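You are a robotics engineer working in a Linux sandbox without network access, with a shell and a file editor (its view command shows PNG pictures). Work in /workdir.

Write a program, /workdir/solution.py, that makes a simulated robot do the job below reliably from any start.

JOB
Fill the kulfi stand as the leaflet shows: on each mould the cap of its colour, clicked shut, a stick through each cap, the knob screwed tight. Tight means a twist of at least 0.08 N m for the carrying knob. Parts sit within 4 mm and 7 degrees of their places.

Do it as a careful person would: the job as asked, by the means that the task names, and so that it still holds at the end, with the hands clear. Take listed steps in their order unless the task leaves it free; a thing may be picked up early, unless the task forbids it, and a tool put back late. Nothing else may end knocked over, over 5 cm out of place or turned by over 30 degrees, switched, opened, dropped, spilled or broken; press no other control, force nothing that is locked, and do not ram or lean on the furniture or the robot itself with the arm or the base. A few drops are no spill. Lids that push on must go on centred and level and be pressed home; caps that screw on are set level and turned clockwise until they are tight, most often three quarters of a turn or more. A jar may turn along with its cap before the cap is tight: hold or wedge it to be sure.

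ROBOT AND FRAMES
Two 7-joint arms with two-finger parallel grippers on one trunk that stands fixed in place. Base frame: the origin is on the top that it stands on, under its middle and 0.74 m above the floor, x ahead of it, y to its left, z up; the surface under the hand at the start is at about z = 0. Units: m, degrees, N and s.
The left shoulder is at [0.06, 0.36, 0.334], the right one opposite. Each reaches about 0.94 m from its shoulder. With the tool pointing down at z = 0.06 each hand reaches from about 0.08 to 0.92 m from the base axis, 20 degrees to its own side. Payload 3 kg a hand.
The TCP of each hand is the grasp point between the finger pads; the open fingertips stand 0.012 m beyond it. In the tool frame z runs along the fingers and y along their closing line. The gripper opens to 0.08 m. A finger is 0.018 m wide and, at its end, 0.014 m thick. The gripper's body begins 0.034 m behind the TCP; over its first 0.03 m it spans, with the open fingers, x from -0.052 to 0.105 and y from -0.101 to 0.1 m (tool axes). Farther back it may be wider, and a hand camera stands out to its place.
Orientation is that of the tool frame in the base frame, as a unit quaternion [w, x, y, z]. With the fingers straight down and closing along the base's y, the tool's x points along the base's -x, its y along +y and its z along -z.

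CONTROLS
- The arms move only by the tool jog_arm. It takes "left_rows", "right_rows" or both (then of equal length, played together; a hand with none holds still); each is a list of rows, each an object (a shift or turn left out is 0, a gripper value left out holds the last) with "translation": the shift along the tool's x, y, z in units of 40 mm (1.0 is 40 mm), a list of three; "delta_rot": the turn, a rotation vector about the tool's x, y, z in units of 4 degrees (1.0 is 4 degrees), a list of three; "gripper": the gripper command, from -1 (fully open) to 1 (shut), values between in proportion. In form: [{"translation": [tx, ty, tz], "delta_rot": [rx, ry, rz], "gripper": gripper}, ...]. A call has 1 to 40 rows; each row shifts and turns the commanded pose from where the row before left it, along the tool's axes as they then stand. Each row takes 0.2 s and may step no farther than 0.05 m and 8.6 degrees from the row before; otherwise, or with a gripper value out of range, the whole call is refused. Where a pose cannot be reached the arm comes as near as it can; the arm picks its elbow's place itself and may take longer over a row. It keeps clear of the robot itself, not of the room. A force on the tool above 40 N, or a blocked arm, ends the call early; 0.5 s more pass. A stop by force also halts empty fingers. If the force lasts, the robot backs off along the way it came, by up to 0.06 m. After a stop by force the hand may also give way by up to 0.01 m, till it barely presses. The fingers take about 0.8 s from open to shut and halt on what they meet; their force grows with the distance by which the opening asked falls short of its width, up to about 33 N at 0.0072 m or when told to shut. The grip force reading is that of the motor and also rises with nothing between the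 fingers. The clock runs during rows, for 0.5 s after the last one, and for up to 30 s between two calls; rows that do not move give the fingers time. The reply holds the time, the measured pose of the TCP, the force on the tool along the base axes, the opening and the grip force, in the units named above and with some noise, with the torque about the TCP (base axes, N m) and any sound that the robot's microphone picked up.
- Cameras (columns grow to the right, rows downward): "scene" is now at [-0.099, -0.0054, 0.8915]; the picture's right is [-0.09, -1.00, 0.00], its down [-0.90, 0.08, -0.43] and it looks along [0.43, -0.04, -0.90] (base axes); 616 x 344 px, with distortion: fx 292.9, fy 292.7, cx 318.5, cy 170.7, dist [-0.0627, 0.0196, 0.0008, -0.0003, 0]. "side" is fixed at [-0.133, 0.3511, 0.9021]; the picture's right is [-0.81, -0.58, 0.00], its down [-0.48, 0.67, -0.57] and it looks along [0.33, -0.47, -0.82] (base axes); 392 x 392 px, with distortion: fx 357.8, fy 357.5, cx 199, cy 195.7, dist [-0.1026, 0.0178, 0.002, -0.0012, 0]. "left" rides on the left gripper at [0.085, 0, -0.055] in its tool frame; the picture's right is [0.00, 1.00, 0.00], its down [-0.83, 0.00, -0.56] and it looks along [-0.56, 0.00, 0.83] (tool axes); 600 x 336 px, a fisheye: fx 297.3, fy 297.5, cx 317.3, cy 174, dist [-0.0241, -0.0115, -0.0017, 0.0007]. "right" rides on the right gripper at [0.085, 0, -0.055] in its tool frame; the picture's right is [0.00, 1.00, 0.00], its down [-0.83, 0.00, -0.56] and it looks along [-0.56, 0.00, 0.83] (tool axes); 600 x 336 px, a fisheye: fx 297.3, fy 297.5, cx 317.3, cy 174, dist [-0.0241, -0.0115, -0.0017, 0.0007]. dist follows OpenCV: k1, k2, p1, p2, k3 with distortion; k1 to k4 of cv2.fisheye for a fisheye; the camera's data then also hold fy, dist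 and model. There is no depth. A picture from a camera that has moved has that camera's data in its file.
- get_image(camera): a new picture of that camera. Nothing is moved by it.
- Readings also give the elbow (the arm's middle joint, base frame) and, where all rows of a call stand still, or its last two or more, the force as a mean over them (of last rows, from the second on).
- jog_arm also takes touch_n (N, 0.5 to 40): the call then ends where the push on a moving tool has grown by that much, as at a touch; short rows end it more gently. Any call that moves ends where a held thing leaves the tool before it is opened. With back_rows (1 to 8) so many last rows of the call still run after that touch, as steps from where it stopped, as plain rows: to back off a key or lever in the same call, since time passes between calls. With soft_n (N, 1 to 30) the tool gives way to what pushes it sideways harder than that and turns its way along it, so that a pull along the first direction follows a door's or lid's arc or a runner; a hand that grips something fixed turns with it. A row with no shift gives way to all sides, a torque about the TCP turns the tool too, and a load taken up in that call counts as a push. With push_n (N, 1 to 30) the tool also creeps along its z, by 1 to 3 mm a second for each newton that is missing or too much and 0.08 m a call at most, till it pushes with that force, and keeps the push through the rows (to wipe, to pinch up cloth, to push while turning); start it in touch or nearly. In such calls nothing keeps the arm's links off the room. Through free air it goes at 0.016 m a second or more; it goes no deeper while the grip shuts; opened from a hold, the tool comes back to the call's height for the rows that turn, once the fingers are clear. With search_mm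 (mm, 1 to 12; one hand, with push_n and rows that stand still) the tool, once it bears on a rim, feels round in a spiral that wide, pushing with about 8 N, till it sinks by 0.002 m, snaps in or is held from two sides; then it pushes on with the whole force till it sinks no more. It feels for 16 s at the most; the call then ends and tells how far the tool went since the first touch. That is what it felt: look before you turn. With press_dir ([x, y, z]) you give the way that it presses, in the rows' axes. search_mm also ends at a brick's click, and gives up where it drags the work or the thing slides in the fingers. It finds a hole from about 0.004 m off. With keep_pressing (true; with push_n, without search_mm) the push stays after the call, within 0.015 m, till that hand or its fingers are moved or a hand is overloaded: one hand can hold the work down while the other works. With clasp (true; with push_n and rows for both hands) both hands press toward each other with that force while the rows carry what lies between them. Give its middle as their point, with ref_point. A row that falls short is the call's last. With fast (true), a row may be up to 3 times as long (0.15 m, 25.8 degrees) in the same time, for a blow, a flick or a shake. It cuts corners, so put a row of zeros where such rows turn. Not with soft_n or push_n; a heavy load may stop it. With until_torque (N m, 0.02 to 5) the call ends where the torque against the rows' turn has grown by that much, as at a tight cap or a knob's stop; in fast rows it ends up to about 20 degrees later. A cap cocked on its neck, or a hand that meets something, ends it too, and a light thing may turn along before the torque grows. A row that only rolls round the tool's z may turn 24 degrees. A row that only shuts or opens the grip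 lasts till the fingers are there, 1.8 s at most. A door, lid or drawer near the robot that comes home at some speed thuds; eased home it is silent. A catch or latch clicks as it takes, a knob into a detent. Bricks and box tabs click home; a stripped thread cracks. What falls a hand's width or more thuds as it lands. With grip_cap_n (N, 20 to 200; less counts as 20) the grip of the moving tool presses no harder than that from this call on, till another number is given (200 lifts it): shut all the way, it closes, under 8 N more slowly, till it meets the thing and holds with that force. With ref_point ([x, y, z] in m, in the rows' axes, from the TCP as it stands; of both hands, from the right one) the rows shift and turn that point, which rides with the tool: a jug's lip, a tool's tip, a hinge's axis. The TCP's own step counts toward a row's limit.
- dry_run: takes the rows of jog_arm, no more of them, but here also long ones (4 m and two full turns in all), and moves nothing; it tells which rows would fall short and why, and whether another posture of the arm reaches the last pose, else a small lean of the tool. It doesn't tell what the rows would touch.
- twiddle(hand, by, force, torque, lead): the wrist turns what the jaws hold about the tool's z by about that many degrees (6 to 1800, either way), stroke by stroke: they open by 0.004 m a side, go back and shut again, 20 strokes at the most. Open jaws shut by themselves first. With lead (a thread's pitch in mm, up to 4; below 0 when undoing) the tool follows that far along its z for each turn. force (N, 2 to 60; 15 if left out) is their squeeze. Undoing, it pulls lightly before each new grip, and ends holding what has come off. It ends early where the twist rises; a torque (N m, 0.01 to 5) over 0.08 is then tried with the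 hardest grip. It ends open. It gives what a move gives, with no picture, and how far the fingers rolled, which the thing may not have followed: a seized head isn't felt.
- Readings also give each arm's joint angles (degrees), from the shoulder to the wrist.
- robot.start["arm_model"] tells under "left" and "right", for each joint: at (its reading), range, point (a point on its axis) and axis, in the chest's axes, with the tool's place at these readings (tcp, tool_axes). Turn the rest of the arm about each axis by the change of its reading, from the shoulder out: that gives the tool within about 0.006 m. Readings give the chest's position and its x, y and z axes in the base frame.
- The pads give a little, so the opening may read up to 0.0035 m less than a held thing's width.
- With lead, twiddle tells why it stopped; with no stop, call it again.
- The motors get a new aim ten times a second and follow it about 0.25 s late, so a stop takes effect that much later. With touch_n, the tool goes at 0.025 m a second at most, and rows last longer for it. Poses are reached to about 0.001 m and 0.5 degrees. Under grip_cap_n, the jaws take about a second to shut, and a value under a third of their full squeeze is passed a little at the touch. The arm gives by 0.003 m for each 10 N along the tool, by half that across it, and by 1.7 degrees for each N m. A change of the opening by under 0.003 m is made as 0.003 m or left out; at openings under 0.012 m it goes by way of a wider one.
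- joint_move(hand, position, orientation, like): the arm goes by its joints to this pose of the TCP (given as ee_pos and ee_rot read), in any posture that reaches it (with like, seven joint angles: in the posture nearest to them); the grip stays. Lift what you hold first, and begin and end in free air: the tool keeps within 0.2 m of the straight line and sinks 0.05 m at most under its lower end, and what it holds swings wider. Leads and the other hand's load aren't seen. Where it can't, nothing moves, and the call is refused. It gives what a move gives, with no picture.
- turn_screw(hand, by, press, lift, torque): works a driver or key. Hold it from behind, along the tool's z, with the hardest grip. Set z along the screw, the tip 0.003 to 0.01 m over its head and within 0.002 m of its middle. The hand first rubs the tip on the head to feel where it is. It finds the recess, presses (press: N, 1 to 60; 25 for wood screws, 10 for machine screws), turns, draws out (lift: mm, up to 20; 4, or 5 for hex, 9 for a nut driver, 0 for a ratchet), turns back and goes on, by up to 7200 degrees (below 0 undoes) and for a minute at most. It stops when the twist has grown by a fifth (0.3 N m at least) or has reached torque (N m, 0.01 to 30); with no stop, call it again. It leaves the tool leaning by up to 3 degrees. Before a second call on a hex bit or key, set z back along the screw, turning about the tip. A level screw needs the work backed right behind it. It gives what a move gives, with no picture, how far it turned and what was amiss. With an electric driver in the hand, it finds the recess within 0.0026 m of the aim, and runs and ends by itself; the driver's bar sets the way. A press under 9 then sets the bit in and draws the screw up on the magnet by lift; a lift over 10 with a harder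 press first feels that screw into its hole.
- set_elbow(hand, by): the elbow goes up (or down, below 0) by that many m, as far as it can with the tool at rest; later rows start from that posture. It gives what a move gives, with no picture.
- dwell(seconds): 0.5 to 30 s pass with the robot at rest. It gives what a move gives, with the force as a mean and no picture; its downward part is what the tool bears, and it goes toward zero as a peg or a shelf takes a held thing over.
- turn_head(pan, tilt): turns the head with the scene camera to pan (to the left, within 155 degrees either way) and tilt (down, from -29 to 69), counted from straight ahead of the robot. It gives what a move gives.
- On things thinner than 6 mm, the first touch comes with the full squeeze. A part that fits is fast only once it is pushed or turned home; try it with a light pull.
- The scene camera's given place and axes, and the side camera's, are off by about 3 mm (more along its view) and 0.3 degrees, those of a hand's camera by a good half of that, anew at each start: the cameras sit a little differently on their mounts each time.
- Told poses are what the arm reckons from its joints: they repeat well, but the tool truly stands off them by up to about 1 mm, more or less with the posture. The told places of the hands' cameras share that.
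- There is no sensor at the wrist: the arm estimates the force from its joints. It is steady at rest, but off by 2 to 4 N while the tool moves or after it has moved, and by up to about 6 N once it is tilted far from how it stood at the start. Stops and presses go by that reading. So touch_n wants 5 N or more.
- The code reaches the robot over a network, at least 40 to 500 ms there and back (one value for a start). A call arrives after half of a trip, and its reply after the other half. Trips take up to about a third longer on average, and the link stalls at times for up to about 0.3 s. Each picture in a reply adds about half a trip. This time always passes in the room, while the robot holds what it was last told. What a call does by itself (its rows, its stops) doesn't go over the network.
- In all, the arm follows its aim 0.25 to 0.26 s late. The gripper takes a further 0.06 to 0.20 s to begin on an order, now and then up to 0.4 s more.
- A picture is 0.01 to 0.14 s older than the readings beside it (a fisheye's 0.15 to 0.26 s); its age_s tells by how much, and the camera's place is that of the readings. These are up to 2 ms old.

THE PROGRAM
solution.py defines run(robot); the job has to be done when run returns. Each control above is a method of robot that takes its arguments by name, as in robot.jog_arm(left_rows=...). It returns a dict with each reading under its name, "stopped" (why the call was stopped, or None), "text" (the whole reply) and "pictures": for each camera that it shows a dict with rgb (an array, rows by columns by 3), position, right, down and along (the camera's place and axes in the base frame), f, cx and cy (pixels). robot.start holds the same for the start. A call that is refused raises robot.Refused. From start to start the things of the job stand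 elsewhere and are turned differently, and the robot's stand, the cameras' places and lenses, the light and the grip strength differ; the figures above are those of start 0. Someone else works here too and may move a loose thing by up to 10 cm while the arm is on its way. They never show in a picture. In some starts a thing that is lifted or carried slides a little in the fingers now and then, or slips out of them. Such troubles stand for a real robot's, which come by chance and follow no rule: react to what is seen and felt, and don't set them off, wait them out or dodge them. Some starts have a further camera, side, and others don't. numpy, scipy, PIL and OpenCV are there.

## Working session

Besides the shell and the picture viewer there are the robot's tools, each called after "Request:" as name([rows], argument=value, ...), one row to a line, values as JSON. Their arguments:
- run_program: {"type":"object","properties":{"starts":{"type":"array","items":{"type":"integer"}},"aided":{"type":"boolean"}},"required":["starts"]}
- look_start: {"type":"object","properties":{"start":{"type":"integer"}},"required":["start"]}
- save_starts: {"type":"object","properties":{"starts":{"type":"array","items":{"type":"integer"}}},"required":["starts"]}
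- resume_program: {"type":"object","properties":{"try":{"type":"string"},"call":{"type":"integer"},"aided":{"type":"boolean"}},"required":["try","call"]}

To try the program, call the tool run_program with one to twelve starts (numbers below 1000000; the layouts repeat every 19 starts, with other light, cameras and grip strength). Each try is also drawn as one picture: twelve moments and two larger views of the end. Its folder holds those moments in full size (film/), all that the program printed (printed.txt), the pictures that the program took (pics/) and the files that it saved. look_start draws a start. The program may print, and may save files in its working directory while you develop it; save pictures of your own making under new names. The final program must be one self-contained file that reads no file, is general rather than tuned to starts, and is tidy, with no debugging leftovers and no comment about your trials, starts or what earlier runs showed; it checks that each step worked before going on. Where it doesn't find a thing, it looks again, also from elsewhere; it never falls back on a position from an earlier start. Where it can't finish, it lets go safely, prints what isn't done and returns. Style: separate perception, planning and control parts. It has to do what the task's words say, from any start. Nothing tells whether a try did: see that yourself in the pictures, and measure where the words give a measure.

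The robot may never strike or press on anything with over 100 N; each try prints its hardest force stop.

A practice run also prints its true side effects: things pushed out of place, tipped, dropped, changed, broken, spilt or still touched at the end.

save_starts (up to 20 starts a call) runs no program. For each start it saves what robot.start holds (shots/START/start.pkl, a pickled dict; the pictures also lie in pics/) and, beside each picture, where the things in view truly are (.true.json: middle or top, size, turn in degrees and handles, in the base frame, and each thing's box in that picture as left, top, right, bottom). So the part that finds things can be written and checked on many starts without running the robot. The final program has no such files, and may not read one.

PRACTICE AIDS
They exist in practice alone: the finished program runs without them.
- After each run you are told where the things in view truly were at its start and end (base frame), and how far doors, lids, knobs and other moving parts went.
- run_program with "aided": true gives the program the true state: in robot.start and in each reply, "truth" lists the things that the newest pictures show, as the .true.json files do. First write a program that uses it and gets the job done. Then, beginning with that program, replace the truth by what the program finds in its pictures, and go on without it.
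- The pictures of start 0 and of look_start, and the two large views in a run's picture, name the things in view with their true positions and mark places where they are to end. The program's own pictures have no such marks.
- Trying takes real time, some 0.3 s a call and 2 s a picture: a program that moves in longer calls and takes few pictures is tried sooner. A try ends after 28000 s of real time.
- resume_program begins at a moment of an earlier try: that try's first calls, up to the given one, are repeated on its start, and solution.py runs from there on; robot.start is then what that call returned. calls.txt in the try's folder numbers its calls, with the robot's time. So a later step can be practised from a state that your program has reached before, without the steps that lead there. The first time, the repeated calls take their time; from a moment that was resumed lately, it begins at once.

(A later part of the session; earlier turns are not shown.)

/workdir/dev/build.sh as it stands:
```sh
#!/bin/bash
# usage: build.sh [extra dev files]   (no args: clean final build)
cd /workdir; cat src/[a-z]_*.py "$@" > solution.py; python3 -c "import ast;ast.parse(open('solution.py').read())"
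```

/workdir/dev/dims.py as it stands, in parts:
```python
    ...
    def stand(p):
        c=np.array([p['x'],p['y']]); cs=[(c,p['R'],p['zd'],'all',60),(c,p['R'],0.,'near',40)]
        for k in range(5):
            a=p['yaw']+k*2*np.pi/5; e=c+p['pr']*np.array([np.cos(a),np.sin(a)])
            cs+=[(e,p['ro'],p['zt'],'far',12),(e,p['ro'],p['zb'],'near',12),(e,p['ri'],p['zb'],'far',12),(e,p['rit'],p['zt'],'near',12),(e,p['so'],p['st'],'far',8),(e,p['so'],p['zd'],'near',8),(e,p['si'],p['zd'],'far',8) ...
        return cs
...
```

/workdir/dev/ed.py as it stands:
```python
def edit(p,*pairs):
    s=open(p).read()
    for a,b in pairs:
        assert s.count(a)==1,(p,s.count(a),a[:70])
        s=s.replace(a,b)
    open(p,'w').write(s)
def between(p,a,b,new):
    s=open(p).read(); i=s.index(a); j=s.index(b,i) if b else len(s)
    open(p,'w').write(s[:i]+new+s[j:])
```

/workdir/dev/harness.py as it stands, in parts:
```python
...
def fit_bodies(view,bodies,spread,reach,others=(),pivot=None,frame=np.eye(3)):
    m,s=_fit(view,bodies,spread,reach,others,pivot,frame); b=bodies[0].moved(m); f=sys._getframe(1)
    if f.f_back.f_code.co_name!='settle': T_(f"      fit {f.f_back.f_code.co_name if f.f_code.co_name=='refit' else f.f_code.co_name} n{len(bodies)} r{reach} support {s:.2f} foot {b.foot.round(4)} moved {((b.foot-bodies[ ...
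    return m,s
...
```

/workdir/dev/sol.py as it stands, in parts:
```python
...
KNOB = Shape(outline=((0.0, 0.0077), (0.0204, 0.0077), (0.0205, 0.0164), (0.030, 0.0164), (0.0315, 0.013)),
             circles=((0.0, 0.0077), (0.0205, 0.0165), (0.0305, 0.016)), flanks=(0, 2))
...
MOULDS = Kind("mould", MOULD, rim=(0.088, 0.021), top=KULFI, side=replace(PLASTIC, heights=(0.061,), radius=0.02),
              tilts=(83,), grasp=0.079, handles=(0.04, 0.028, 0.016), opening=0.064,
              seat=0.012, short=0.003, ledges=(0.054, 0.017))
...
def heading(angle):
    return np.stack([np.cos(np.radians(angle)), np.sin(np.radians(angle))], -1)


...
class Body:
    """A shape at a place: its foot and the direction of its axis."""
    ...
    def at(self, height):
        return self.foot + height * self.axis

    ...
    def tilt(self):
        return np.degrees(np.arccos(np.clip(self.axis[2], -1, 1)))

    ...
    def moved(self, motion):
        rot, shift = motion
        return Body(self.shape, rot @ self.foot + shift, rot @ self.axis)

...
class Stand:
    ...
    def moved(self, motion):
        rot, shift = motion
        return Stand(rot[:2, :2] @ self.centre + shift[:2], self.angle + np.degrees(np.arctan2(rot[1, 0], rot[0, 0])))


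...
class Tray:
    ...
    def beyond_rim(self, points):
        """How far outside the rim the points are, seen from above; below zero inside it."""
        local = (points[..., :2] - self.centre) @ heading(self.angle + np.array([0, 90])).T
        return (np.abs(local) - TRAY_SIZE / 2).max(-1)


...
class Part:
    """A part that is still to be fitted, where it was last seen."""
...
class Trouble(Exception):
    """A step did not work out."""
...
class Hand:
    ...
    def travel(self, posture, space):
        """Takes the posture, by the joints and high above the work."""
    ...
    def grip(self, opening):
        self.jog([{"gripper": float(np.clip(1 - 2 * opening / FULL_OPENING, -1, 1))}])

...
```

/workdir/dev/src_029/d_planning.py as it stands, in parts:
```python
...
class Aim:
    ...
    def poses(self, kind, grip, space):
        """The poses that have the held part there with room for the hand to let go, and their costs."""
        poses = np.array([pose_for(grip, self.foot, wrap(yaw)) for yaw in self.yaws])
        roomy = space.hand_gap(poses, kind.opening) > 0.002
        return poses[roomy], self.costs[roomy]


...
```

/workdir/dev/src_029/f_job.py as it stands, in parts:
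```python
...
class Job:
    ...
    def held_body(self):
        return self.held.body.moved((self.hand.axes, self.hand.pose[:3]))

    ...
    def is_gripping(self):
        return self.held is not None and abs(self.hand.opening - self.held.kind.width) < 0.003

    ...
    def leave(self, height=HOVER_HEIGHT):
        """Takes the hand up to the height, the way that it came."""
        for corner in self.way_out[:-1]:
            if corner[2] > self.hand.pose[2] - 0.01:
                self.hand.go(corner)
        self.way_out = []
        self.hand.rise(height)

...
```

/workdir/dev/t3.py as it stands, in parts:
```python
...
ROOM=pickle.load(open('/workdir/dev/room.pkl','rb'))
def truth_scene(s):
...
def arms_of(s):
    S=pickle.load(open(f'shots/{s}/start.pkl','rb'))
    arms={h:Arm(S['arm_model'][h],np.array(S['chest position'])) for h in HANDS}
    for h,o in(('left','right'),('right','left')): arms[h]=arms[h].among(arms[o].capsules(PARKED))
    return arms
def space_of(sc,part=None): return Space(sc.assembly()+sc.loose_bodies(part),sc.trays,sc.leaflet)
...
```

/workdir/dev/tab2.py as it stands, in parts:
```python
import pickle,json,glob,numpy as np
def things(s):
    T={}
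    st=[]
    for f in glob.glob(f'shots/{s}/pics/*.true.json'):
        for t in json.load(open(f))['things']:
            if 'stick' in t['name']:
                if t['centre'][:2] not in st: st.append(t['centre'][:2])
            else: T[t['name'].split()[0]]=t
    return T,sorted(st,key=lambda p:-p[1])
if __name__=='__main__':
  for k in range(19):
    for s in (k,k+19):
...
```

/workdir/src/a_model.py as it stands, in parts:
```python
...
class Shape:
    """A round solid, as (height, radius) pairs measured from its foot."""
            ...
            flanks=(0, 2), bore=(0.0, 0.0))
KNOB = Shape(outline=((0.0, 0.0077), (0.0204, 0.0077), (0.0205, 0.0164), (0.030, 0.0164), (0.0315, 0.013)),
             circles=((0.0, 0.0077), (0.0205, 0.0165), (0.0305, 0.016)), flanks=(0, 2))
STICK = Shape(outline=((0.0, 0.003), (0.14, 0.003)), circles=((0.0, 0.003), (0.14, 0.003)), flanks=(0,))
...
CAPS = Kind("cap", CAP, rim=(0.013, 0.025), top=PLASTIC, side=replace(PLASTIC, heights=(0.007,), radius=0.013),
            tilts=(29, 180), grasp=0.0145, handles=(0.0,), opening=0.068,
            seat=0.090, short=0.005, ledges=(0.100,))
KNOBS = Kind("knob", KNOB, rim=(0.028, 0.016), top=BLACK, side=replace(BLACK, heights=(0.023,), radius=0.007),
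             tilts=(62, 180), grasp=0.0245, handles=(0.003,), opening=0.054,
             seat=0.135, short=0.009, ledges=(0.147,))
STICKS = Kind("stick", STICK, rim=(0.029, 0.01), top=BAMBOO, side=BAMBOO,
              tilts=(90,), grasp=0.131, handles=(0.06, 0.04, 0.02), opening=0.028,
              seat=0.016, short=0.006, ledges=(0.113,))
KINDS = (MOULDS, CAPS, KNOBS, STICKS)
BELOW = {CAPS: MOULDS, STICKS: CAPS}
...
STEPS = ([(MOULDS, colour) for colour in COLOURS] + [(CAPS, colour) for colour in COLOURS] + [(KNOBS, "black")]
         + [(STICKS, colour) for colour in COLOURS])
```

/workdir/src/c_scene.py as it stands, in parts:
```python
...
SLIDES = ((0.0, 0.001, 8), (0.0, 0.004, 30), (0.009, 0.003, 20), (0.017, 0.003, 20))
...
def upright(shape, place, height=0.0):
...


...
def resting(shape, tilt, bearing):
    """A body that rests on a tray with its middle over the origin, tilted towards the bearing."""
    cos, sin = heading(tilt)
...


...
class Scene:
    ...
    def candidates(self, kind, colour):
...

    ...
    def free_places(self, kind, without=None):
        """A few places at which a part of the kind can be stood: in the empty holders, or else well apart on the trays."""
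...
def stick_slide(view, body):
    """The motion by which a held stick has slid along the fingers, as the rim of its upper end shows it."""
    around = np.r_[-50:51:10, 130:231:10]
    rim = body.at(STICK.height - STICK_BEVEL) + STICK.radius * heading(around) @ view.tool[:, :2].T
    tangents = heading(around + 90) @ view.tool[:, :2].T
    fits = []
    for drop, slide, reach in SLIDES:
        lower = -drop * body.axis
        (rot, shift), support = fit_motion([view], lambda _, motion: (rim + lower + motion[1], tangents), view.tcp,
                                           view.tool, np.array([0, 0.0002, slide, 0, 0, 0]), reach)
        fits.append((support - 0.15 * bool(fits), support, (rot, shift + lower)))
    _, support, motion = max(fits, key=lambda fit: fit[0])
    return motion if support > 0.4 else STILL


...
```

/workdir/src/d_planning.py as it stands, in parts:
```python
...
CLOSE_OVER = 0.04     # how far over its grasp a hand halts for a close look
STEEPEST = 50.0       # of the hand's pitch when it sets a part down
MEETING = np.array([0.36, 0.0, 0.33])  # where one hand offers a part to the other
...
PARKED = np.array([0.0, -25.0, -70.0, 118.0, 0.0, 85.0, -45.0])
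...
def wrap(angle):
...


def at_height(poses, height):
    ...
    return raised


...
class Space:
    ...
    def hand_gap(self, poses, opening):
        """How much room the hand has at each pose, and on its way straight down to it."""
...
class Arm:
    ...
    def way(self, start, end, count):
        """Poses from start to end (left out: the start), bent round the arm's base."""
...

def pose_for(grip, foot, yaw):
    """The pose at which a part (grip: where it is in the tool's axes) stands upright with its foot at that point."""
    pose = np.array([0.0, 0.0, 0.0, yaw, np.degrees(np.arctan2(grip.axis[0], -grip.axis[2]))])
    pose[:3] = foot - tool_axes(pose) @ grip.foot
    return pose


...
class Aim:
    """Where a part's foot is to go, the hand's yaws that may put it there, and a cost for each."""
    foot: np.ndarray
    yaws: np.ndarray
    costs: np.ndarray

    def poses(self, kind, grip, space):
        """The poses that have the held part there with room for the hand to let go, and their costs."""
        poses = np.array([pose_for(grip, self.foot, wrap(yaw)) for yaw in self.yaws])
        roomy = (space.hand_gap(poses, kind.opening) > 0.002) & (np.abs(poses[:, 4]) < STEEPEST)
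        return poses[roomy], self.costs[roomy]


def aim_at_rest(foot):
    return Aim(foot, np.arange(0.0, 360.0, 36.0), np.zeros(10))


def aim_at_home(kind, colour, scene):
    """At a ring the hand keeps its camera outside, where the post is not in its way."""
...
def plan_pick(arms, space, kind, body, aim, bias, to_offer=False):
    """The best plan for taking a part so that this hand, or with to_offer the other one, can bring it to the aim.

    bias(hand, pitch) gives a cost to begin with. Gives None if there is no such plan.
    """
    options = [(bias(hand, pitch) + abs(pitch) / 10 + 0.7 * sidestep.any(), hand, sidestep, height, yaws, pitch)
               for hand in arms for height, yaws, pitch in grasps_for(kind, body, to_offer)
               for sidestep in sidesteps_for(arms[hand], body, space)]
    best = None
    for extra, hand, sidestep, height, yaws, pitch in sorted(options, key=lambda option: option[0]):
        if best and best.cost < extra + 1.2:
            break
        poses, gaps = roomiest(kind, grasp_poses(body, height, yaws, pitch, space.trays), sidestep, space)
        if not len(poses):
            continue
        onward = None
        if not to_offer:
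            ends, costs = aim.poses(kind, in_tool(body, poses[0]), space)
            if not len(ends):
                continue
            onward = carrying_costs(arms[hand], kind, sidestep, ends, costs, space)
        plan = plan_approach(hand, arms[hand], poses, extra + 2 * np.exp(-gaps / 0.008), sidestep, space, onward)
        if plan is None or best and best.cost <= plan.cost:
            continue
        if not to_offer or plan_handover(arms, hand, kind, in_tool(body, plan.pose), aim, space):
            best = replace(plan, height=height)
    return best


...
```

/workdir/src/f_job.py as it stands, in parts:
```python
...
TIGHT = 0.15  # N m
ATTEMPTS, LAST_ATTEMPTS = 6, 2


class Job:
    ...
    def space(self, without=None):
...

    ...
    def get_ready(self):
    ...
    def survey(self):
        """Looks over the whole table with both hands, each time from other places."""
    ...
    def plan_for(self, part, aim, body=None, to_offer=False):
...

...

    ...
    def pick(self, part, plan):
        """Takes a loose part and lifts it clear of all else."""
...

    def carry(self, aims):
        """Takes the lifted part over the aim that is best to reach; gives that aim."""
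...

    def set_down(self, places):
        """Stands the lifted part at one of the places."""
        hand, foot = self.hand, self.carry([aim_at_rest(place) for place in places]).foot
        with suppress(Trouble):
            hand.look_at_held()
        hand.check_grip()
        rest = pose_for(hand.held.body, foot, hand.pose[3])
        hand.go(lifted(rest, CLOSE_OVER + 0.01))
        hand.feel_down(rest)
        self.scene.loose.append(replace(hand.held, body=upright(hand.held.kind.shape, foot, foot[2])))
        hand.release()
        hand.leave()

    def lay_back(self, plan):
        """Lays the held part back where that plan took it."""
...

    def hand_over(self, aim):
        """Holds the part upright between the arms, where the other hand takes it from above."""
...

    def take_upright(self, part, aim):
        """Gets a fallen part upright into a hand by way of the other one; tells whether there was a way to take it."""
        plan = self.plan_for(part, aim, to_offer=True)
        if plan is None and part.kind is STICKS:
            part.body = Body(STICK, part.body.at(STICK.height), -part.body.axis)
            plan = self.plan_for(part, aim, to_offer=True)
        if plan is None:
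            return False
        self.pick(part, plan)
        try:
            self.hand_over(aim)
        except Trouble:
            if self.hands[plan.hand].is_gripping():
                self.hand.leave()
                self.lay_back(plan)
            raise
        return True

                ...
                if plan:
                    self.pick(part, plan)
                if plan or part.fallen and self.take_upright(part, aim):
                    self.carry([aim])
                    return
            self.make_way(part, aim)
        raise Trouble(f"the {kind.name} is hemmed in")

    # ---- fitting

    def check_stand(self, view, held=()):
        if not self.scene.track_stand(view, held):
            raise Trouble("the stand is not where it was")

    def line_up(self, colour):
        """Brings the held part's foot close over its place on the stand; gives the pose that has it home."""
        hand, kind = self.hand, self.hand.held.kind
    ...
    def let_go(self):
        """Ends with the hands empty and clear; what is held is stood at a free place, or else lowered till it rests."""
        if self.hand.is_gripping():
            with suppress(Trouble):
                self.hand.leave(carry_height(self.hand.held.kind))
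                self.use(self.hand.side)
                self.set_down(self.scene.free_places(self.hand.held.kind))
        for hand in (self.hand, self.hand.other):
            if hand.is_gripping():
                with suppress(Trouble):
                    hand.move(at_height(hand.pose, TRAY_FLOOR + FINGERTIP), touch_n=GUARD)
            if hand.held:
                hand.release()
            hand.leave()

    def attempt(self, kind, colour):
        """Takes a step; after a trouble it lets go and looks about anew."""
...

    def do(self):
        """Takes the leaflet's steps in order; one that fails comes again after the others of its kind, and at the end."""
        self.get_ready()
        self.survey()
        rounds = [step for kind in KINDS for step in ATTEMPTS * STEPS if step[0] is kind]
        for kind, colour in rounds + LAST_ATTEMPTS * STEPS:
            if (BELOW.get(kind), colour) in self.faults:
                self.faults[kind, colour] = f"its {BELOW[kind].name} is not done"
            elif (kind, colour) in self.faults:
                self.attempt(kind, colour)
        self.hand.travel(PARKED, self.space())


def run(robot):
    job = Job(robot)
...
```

View /workdir/dev/a.png

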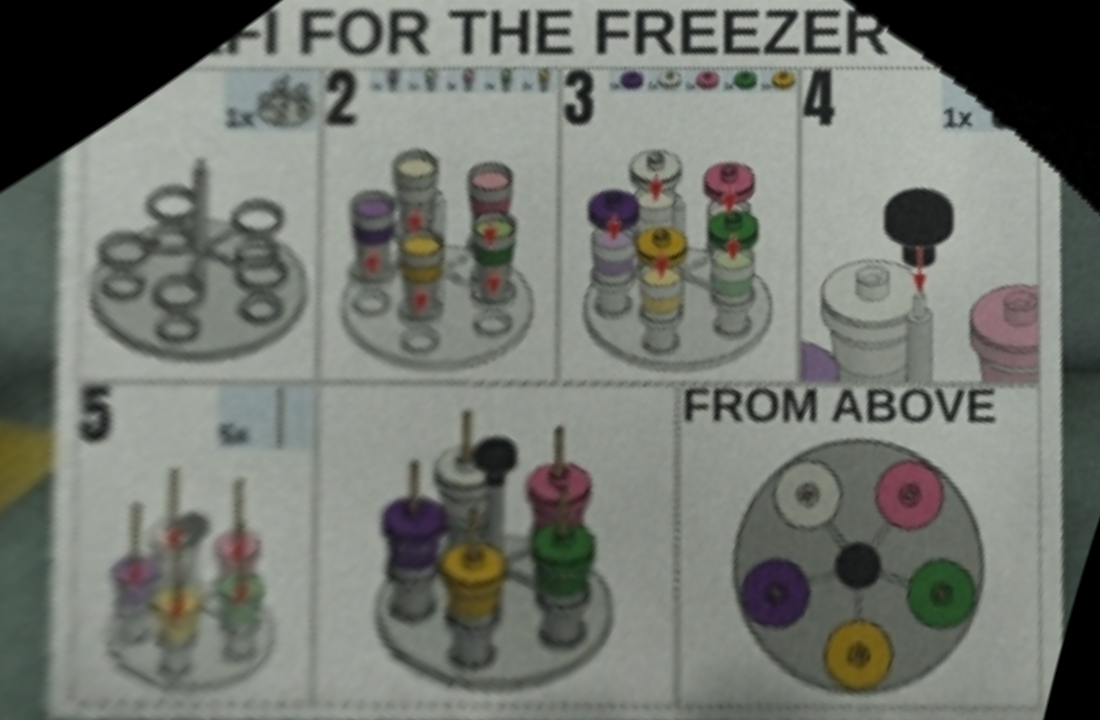

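```bash
cd /workdir && cat > /tmp/e.py <<'E'
import sys; sys.path.insert(0,'/workdir/dev')
from ed import *
edit('src/a_model.py',
('''KNOB = Shape(outline=((0.0, 0.0077), (0.0204, 0.0077), (0.0205, 0.0164), (0.030, 0.0164), (0.0315, 0.013)),
             circles=((0.0, 0.0077), (0.0205, 0.0165), (0.0305, 0.016)), flanks=(0, 2))''',
'''KNOB = Shape(outline=((0.0, 0.0076), (0.0155, 0.0076), (0.0203, 0.0164), (0.030, 0.0164), (0.0315, 0.013)),
             circles=((0.0, 0.0076), (0.0203, 0.0165), (0.0305, 0.016)), flanks=(0, 1, 2))'''))
edit('src/c_scene.py',
('''    fits = []
    for drop, slide, reach in SLIDES:
        lower = replace(body, foot=body.at(-drop))
        motion, support = fit_bodies([view], [lower], [slide, 0.0004, slide, 0.2, 1200 * slide, 0], reach,
                                     pivot=view.tcp, frame=view.tool)''',
'''    across, fits = view.tool[:, 1], []
    frame = np.c_[np.cross(body.axis, across), across, -body.axis]
    skew = 0.2 + 4 * abs(body.axis @ view.tool[:, 0])  # the jaws may not square up a part that they take aslant
    for drop, slide, reach in SLIDES:
        lower = replace(body, foot=body.at(-drop))
        motion, support = fit_bodies([view], [lower], [slide, 0.0004, slide, skew, 1200 * slide, 0], reach,
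                                     pivot=view.tcp, frame=frame)'''))
edit('src/d_planning.py',
('STEEPEST = 50.0 ','STEEPEST = 57.0 '),
('''def pose_for(grip, foot, yaw):
    """The pose at which a part (grip: where it is in the tool's axes) stands upright with its foot at that point."""
    pose = np.array([0.0, 0.0, 0.0, yaw, np.degrees(np.arctan2(grip.axis[0], -grip.axis[2]))])
''','''def pose_for(grip, foot, yaw, tilt=0.0):
    """The pose at which a part (grip: where it is in the tool's axes) has its foot at that point, with that tilt."""
    upright_at = np.degrees(np.arctan2(grip.axis[0], -grip.axis[2]))
    pose = np.array([0.0, 0.0, 0.0, yaw, upright_at - np.copysign(tilt, upright_at)])
'''),
('''    """Where a part's foot is to go, the hand's yaws that may put it there, and a cost for each."""
    foot: np.ndarray
    yaws: np.ndarray
    costs: np.ndarray
''','''    """Where a part's foot is to go, the hand's yaws that may put it there, a cost for each, and the part's tilt."""
    foot: np.ndarray
    yaws: np.ndarray
    costs: np.ndarray
    tilt: float = 0.0
'''),
('pose_for(grip, self.foot, wrap(yaw))','pose_for(grip, self.foot, wrap(yaw), self.tilt)'),
('''def aim_at_rest(foot):
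    return Aim(foot, np.arange(0.0, 360.0, 36.0), np.zeros(10))
''','''def aim_at_rest(place, fallen=None):
    """For a part that is to stand at the place, or to lie there as that fallen body does."""
    aim = Aim(place, np.arange(0.0, 360.0, 36.0), np.zeros(10))
    if fallen:
        aim.foot, aim.tilt = at_height(place, resting(fallen.shape, fallen.tilt, 0.0).foot[2]), fallen.tilt
    return aim
'''))
edit('src/f_job.py',('ATTEMPTS, LAST_ATTEMPTS = 6, 2\n','ATTEMPTS = 6\n'),
('''    def set_down(self, places):
        """Stands the lifted part at one of the places."""
        hand, foot = self.hand, self.carry([aim_at_rest(place) for place in places]).foot
''','''    def set_down(self, aims):
        """Sets the lifted part down at one of the aims."""
        hand, aim = self.hand, self.carry(aims)
'''),
('''        rest = pose_for(hand.held.body, foot, hand.pose[3])''','''        rest = pose_for(hand.held.body, aim.foot, hand.pose[3], aim.tilt)'''),
('''        self.scene.loose.append(replace(hand.held, body=upright(hand.held.kind.shape, foot, foot[2])))
''','''        body = hand.held_body() if aim.tilt else upright(hand.held.kind.shape, aim.foot, aim.foot[2])
        self.scene.loose.append(replace(hand.held, body=body))
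'''),
('''                self.set_down(self.scene.free_places(self.hand.held.kind))''',
 '''                self.set_down([aim_at_rest(place) for place in self.scene.free_places(self.hand.held.kind)])'''))
between('src/f_job.py','    def take_upright(','    # ---- fitting','''    def take(self, part, aim):
        """Gets a part upright into a hand, a fallen one by way of the other hand; tells whether there was a way."""
        fallen = part.fallen
        plan = self.plan_for(part, aim, to_offer=fallen)
        if plan is None and fallen and part.kind is STICKS:
            part.body = Body(STICK, part.body.at(STICK.height), -part.body.axis)
            plan = self.plan_for(part, aim, to_offer=True)
        if plan is None:
            return False
        self.pick(part, plan)
        try:
            if fallen:
                self.hand_over(aim)
        except Trouble:
            if self.hands[plan.hand].is_gripping():
                self.hand.leave()
                self.lay_back(plan)
            raise
        return True

    def shift(self, part, suits, as_it_lies=False):
        """Stands or lays a part at a free place that suits; tells whether there was a way."""
        for place in self.scene.free_places(part.kind, part):
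            aim = aim_at_rest(place, as_it_lies and part.body)
            plan = suits(place) and self.plan_for(part, aim)
            if plan:
                self.pick(part, plan)
                self.set_down([aim])
                return True
        return False

    def make_way(self, part, aim):
        """For a part that can't be taken to its aim: stands it where it can, or gets it or a neighbour into the open."""
        def distance(point):
            return np.linalg.norm((point - part.body.middle)[:2])

        neighbours = [other for other in self.scene.loose
                      if other is not part and other.kind is not STICKS and distance(other.body.foot) < 0.13]
        if not (self.shift(part, lambda place: self.plan_for(part, aim, upright(part.kind.shape, place, place[2])))
                or part.fallen and part.kind in (CAPS, KNOBS)
                and self.shift(part, lambda place: distance(place) > 0.05, as_it_lies=True)
                or any(self.shift(other, lambda place: distance(place) > 0.15)
                       for other in sorted(neighbours, key=lambda other: distance(other.body.foot)))):
            raise Trouble(f"there is no way to take the {part.colour} {part.kind.name}")

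    def fetch(self, kind, colour):
        """Brings a part over its home on the stand."""
        if not self.scene.candidates(kind, colour):
            raise Trouble(f"the {kind.name} is not to be seen")
        aim = aim_at_home(kind, colour, self.scene)
        for _ in range(4):
            for part in self.scene.candidates(kind, colour):
                if self.take(part, aim):
                    self.carry([aim])
                    return
            self.make_way(part, aim)
        raise Trouble(f"the {kind.name} is hemmed in")

''')
between('src/f_job.py','    def do(self):','        self.hand.travel(PARKED, self.space())\n\n\ndef run','''    def do(self):
        """Takes the leaflet's steps kind by kind; one that fails comes again after the others of its kind."""
        self.get_ready()
        self.survey()
        for kind in KINDS:
            for colour in ATTEMPTS * [colour for step_kind, colour in STEPS if step_kind is kind]:
                if (BELOW.get(kind), colour) in self.faults:
                    self.faults[kind, colour] = f"its {BELOW[kind].name} is not done"
                elif (kind, colour) in self.faults:
                    self.attempt(kind, colour)
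''')
E
python3 /tmp/e.py && grep -n "def resting" -A12 src/*.py; grep -n "^class Part" -A32 src/c_scene.py; grep -n "take_upright\|set_down" dev/harness.py dev/e13.py; sed -n '70,100p' dev/harness.py
```

```text
src/c_scene.py:252:def resting(shape, tilt, bearing):
src/c_scene.py-253-    """A body that rests on a tray with its middle over the origin, tilted towards the bearing."""
src/c_scene.py-254-    cos, sin = heading(tilt)
src/c_scene.py-255-    axis = np.r_[sin * heading(bearing), cos]
src/c_scene.py-256-    lift = max(radius * sin - height * cos for height, radius in shape.outline)
src/c_scene.py-257-    return Body(shape, np.r_[-axis[:2] * shape.height / 2, TRAY_FLOOR + lift], axis)
src/c_scene.py-258-
src/c_scene.py-259-
src/c_scene.py-260-def edges_by_level(views):
src/c_scene.py-261-    """For each of the levels and directions, how clearly the views show an edge at or next to each cell."""
src/c_scene.py-262-    def widened(edges, weight):
src/c_scene.py-263-        return np.array([cv2.dilate(edge, np.ones((3, 3))) for edge in edges]) * weight, weight
src/c_scene.py-264-
143:class Part:
144-    """A part that is still to be fitted, where it was last seen."""
145-    kind: Kind
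146-    colour: str
147-    body: Body
148-
149-    @property
150-    def fallen(self):
151-        return self.body.tilt > FALLEN
152-
153-    @property
154-    def standing(self):
155-        return bool(not self.fallen and self.body.foot[2] < TRAY_FLOOR + 0.001)
156-
157-    @property
158-    def patch(self):
159-        return self.kind.side if self.fallen else self.kind.top
160-
161-    def bodies(self):
162-        return [self.body] + [Body(HOLDER, self.body.foot, UP)] * (self.kind is STICKS and self.standing)
163-
164-    def patch_points(self, eye):
165-        """Where its colour shows: all round on one that is upright, on the near side of one that has fallen."""
166-        rings = np.array([self.body.ring(height, self.patch.radius) for height in self.patch.heights])
167-        nearest = np.argsort(np.linalg.norm(rings[0] - eye, axis=1))
168-        return rings[:, nearest[:5] if self.fallen else nearest].reshape(-1, 3)
169-
170-    def likeness(self, views, others):
171-        """How like its own colour the views show it (0 to 1); the steeper a view, the more it counts."""
172-        total, weights = 0.0, 0.0
173-        for view in views:
174-            points = self.patch_points(view.eye)
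175-            seen = points[view.shows(points, others)]
        if tr: pickle.dump(tr,open('end_truth.pkl','wb'))
    finally: savelog()

_lah=Hand.look_at_held
def look_at_held(self):
    old=self.held.body; r=_lah(self); new=self.held.body; k=self.held.kind
    d=(new.at(k.grasp)-old.at(k.grasp))*1000; a=np.degrees(np.arccos(min(1,new.axis@old.axis)))
    T_(f"      held {'SLID ' if np.linalg.norm(d)>2.8 or a>3 else ''}{k.name} by {d.round(1)} turn {a:.1f} foot in tool {(new.foot*1000).round(1)}")
    return r
Hand.look_at_held=look_at_held
```

```bash
cd /workdir && cat > /tmp/e.py <<'E'
import sys; sys.path.insert(0,'/workdir/dev')
from ed import *
edit('src/d_planning.py',
("STEEPEST = 57.0       # of the hand's pitch when it sets a part down","STEEPEST = 51.0       # of the pitch at which a hand is planned to set a part down"),
('''        roomy = (space.hand_gap(poses, kind.opening) > 0.002) & (np.abs(poses[:, 4]) < STEEPEST)''','''        roomy = space.hand_gap(poses, kind.opening) > 0.002'''),
('''            if not len(ends):
                continue
            onward = carrying''','''            if not len(ends) or abs(ends[0, 4]) > STEEPEST:
                continue
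            onward = carrying'''))
E
python3 /tmp/e.py; cat > dev/t74.py <<'E'
from t3 import *
# how often can a knob that was moved and toppled be recovered?
rng=np.random.default_rng(int(sys.argv[1]))
for n in range(int(sys.argv[2])):
    s=int(rng.choice([x for x in range(19) if x in ROOM])); sc=truth_scene(s); arms=arms_of(s)
    knob=sc.candidates(KNOBS,'black')[0]; sc.loose=[q for q in sc.loose if q.kind is STICKS]; sc.fitted=[st for st in STEPS if st[0] in (MOULDS,CAPS)]
    while 1:
        xy=knob.body.foot[:2]+rng.uniform(0.05,0.1)*heading(rng.uniform(0,360)); d=min(np.linalg.norm(q.body.foot[:2]-xy) for q in sc.loose)
        if d>0.037 and sc.trays[0].beyond_rim(np.r_[xy,0])<-0.02: break
    tilt=rng.choice([180,180,63,0]); B=rng.uniform(-180,180)
    part=Part(KNOBS,'black',resting(KNOB,tilt,B).moved((np.eye(3),np.r_[xy,0]))); sc.loose.append(part)
    aim=aim_at_home(KNOBS,'black',sc); sp=space_of(sc,part); bias=lambda h,p:0.8*(h!='right'); t0=time.time()
    how='take'; pl=plan_pick(arms,sp,KNOBS,part.body,aim,bias,part.fallen)
    places=sc.free_places(KNOBS,part)
    for name,lying in (('stand',False),('lay',True)):
        for place in places:
            if pl is None and (part.fallen or not lying): how=name; pl=plan_pick(arms,sp,KNOBS,part.body,aim_at_rest(place,lying and part.body),bias)
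    print(s,xy.round(3),'d %.3f'%d,'T',tilt,'B %.0f'%B,(how,pl.hand,pl.pose[3:].round().tolist(),round(float(pl.cost),1)) if pl else 'NONE','%.0fs'%(time.time()-t0),flush=True)
E
export OMP_NUM_THREADS=1 OPENBLAS_NUM_THREADS=1; (timeout 540 python3 dev/t74.py 0 30 > /tmp/o0 2>&1 &  sleep 2; timeout 540 python3 dev/t74.py 1 30 > /tmp/o1 2>&1; wait); cat /tmp/o0 /tmp/o1 | sort -k7,7 -k5,5 | sed 's/  */ /g'
```

```text
5 [ 0.398 -0.38 ] d 0.041 T 180 B 173 ('take', 'left', [-10.0, -24.0], 4.5) 12s
11 [ 0.387 -0.29 ] d 0.046 T 0 B -6 ('take', 'left', [0.0, -26.0], 4.3) 1s
10 [ 0.237 -0.29 ] d 0.172 T 180 B -109 ('take', 'left', [-165.0, -14.0], 3.3) 25s
5 [ 0.255 -0.36 ] d 0.182 T 63 B -158 ('lay', 'left', [-158.0, -14.0], 3.6) 9s
2 [ 0.262 -0.5 ] d 0.188 T 0 B 157 ('take', 'right', [-60.0, 38.0], 4.8) 10s
0 [ 0.297 -0.451] d 0.148 T 63 B -178 ('lay', 'right', [2.0, 26.0], 5.5) 7s
0 [ 0.306 -0.527] d 0.150 T 180 B 154 ('take', 'right', [100.0, -14.0], 2.6) 10s
0 [ 0.376 -0.404] d 0.064 T 180 B 109 ('take', 'left', [-10.0, -24.0], 3.9) 23s
1 [ 0.269 -0.408] d 0.166 T 0 B -64 ('take', 'left', [-130.0, -14.0], 4.1) 5s
1 [ 0.282 -0.347] d 0.158 T 63 B 148 ('stand', 'left', [328.0, -14.0], 4.2) 2s
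1 [ 0.311 -0.311] d 0.134 T 0 B 125 ('take', 'left', [-110.0, 0.0], 1.2) 3s
1 [ 0.379 -0.324] d 0.068 T 180 B -35 ('take', 'left', [-5.0, -14.0], 2.5) 14s
1 [ 0.39 -0.346] d 0.051 T 180 B 55 ('take', 'left', [-10.0, -14.0], 3.4) 26s
1 [ 0.403 -0.314] d 0.042 T 180 B 82 ('take', 'left', [0.0, -24.0], 4.4) 14s
10 [ 0.203 -0.281] d 0.206 T 180 B -138 ('take', 'left', [-155.0, -14.0], 3.9) 21s
10 [ 0.218 -0.293] d 0.191 T 0 B -80 ('take', 'left', [-165.0, -14.0], 4.7) 10s
10 [ 0.249 -0.229] d 0.159 T 63 B 140 ('lay', 'left', [140.0, 0.0], 2.7) 8s
10 [ 0.277 -0.198] d 0.130 T 63 B -28 ('stand', 'left', [157.0, -14.0], 4.3) 1s
10 [ 0.298 -0.209] d 0.111 T 0 B -154 ('take', 'left', [-30.0, 0.0], 1.4) 3s
10 [ 0.368 -0.236] d 0.040 T 180 B -4 ('take', 'left', [0.0, -24.0], 4.5) 23s
11 [ 0.265 -0.364] d 0.174 T 63 B 140 ('stand', 'left', [320.0, -14.0], 5.8) 2s
11 [ 0.311 -0.294] d 0.122 T 63 B -31 ('lay', 'left', [-31.0, 0.0], 1.6) 3s
11 [ 0.319 -0.297] d 0.115 T 0 B -177 ('take', 'left', [0.0, 0.0], 1.1) 3s
11 [ 0.344 -0.307] d 0.092 T 63 B 50 ('lay', 'left', [45.0, 0.0], 3.1) 3s
11 [ 0.363 -0.289] d 0.070 T 180 B -39 ('take', 'left', [0.0, -14.0], 2.4) 28s
11 [ 0.391 -0.353] d 0.050 T 63 B -174 ('stand', 'left', [6.0, -14.0], 3.6) 1s
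12 [ 0.251 -0.318] d 0.172 T 180 B 173 ('take', 'left', [-180.0, -14.0], 2.6) 17s
12 [ 0.274 -0.285] d 0.147 T 180 B -28 ('take', 'left', [-150.0, -14.0], 2.4) 16s
12 [ 0.278 -0.257] d 0.145 T 0 B 104 ('take', 'left', [-180.0, 0.0], 1.2) 3s
12 [ 0.305 -0.229] d 0.118 T 0 B 14 ('take', 'left', [-40.0, 0.0], 1.1) 3s
12 [ 0.31 -0.246] d 0.112 T 0 B -93 ('take', 'left', [-30.0, 0.0], 1.2) 3s
12 [ 0.326 -0.235] d 0.097 T 180 B -161 ('take', 'right', [10.0, 14.0], 3.1) 7s
12 [ 0.341 -0.245] d 0.081 T 180 B 159 ('take', 'right', [10.0, 14.0], 3.0) 7s
13 [ 0.271 -0.338] d 0.194 T 180 B -126 ('take', 'left', [-150.0, -14.0], 2.9) 17s
13 [ 0.28 -0.277] d 0.184 T 180 B 119 ('take', 'left', [-165.0, -14.0], 2.3) 17s
13 [ 0.285 -0.337] d 0.180 T 63 B 103 ('stand', 'left', [283.0, -14.0], 3.9) 1s
13 [ 0.416 -0.245] d 0.047 T 0 B 170 ('take', 'left', [0.0, -26.0], 4.2) 1s
2 [ 0.332 -0.418] d 0.120 T 180 B -67 ('take', 'right', [-25.0, 14.0], 3.1) 13s
2 [ 0.388 -0.433] d 0.062 T 0 B -76 ('take', 'right', [-10.0, 0.0], 3.4) 1s
3 [ 0.292 -0.466] d 0.173 T 180 B -170 ('take', 'right', [115.0, -24.0], 3.7) 12s
3 [ 0.332 -0.399] d 0.132 T 180 B -126 ('take', 'right', [-15.0, 14.0], 3.0) 13s
3 [ 0.391 -0.484] d 0.078 T 0 B -168 ('take', 'right', [0.0, 0.0], 2.6) 1s
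4 [ 0.279 -0.366] d 0.183 T 0 B 91 ('take', 'left', [-135.0, 0.0], 2.2) 3s
4 [ 0.294 -0.398] d 0.170 T 0 B -171 ('take', 'left', [90.0, 0.0], 3.4) 3s
5 [ 0.231 -0.379] d 0.206 T 180 B -27 ('take', 'left', [-170.0, -14.0], 3.3) 15s
5 [ 0.238 -0.368] d 0.199 T 0 B -96 ('take', 'left', [-180.0, -14.0], 3.5) 5s
5 [ 0.362 -0.422] d 0.078 T 180 B 130 ('take', 'right', [85.0, -14.0], 3.4) 12s
5 [ 0.375 -0.327] d 0.064 T 63 B 80 NONE 0s
6 [ 0.269 -0.447] d 0.193 T 63 B -86 ('stand', 'right', [-86.0, 38.0], 8.6) 2s
6 [ 0.284 -0.433] d 0.175 T 63 B 122 ('stand', 'left', [297.0, -14.0], 5.1) 1s
6 [ 0.305 -0.355] d 0.139 T 63 B -66 ('stand', 'right', [-66.0, 38.0], 6.2) 1s
6 [ 0.316 -0.351] d 0.128 T 0 B -25 ('take', 'left', [0.0, 0.0], 1.2) 3s
6 [ 0.406 -0.319] d 0.038 T 63 B 162 NONE 0s
6 [ 0.425 -0.416] d 0.038 T 0 B -47 NONE 2s
7 [ 0.269 -0.281] d 0.163 T 180 B 103 ('take', 'left', [-145.0, -14.0], 2.6) 20s
7 [ 0.363 -0.321] d 0.072 T 180 B -159 ('take', 'left', [0.0, -14.0], 3.0) 44s
7 [ 0.376 -0.247] d 0.056 T 180 B 29 ('take', 'left', [0.0, -14.0], 2.9) 31s
8 [ 0.406 -0.396] d 0.047 T 180 B 48 ('take', 'left', [-10.0, -24.0], 4.8) 25s
9 [ 0.263 -0.355] d 0.169 T 63 B -48 ('stand', 'right', [-43.0, 38.0], 6.7) 1s
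9 [ 0.396 -0.409] d 0.049 T 180 B -156 ('take', 'right', [85.0, -14.0], 3.3) 12s
```

```bash
cd /workdir && cat > dev/cfg.py <<'E'

import os
START=int(os.getcwd().split('start')[-1])
DROPS={100:[(KNOBS,1)],101:[(KNOBS,1),(CAPS,1)],102:[(KNOBS,1)],103:[(KNOBS,1),(CAPS,1)],105:[(KNOBS,0)],106:[(CAPS,0),(KNOBS,1)],108:[(MOULDS,1),(KNOBS,0)],109:[(CAPS,0),(KNOBS,0)]}.get(START,[]); ONLY=None
E
dev/build.sh dev/harness.py dev/cfg.py dev/e13.py
```

```text
(no output)
```

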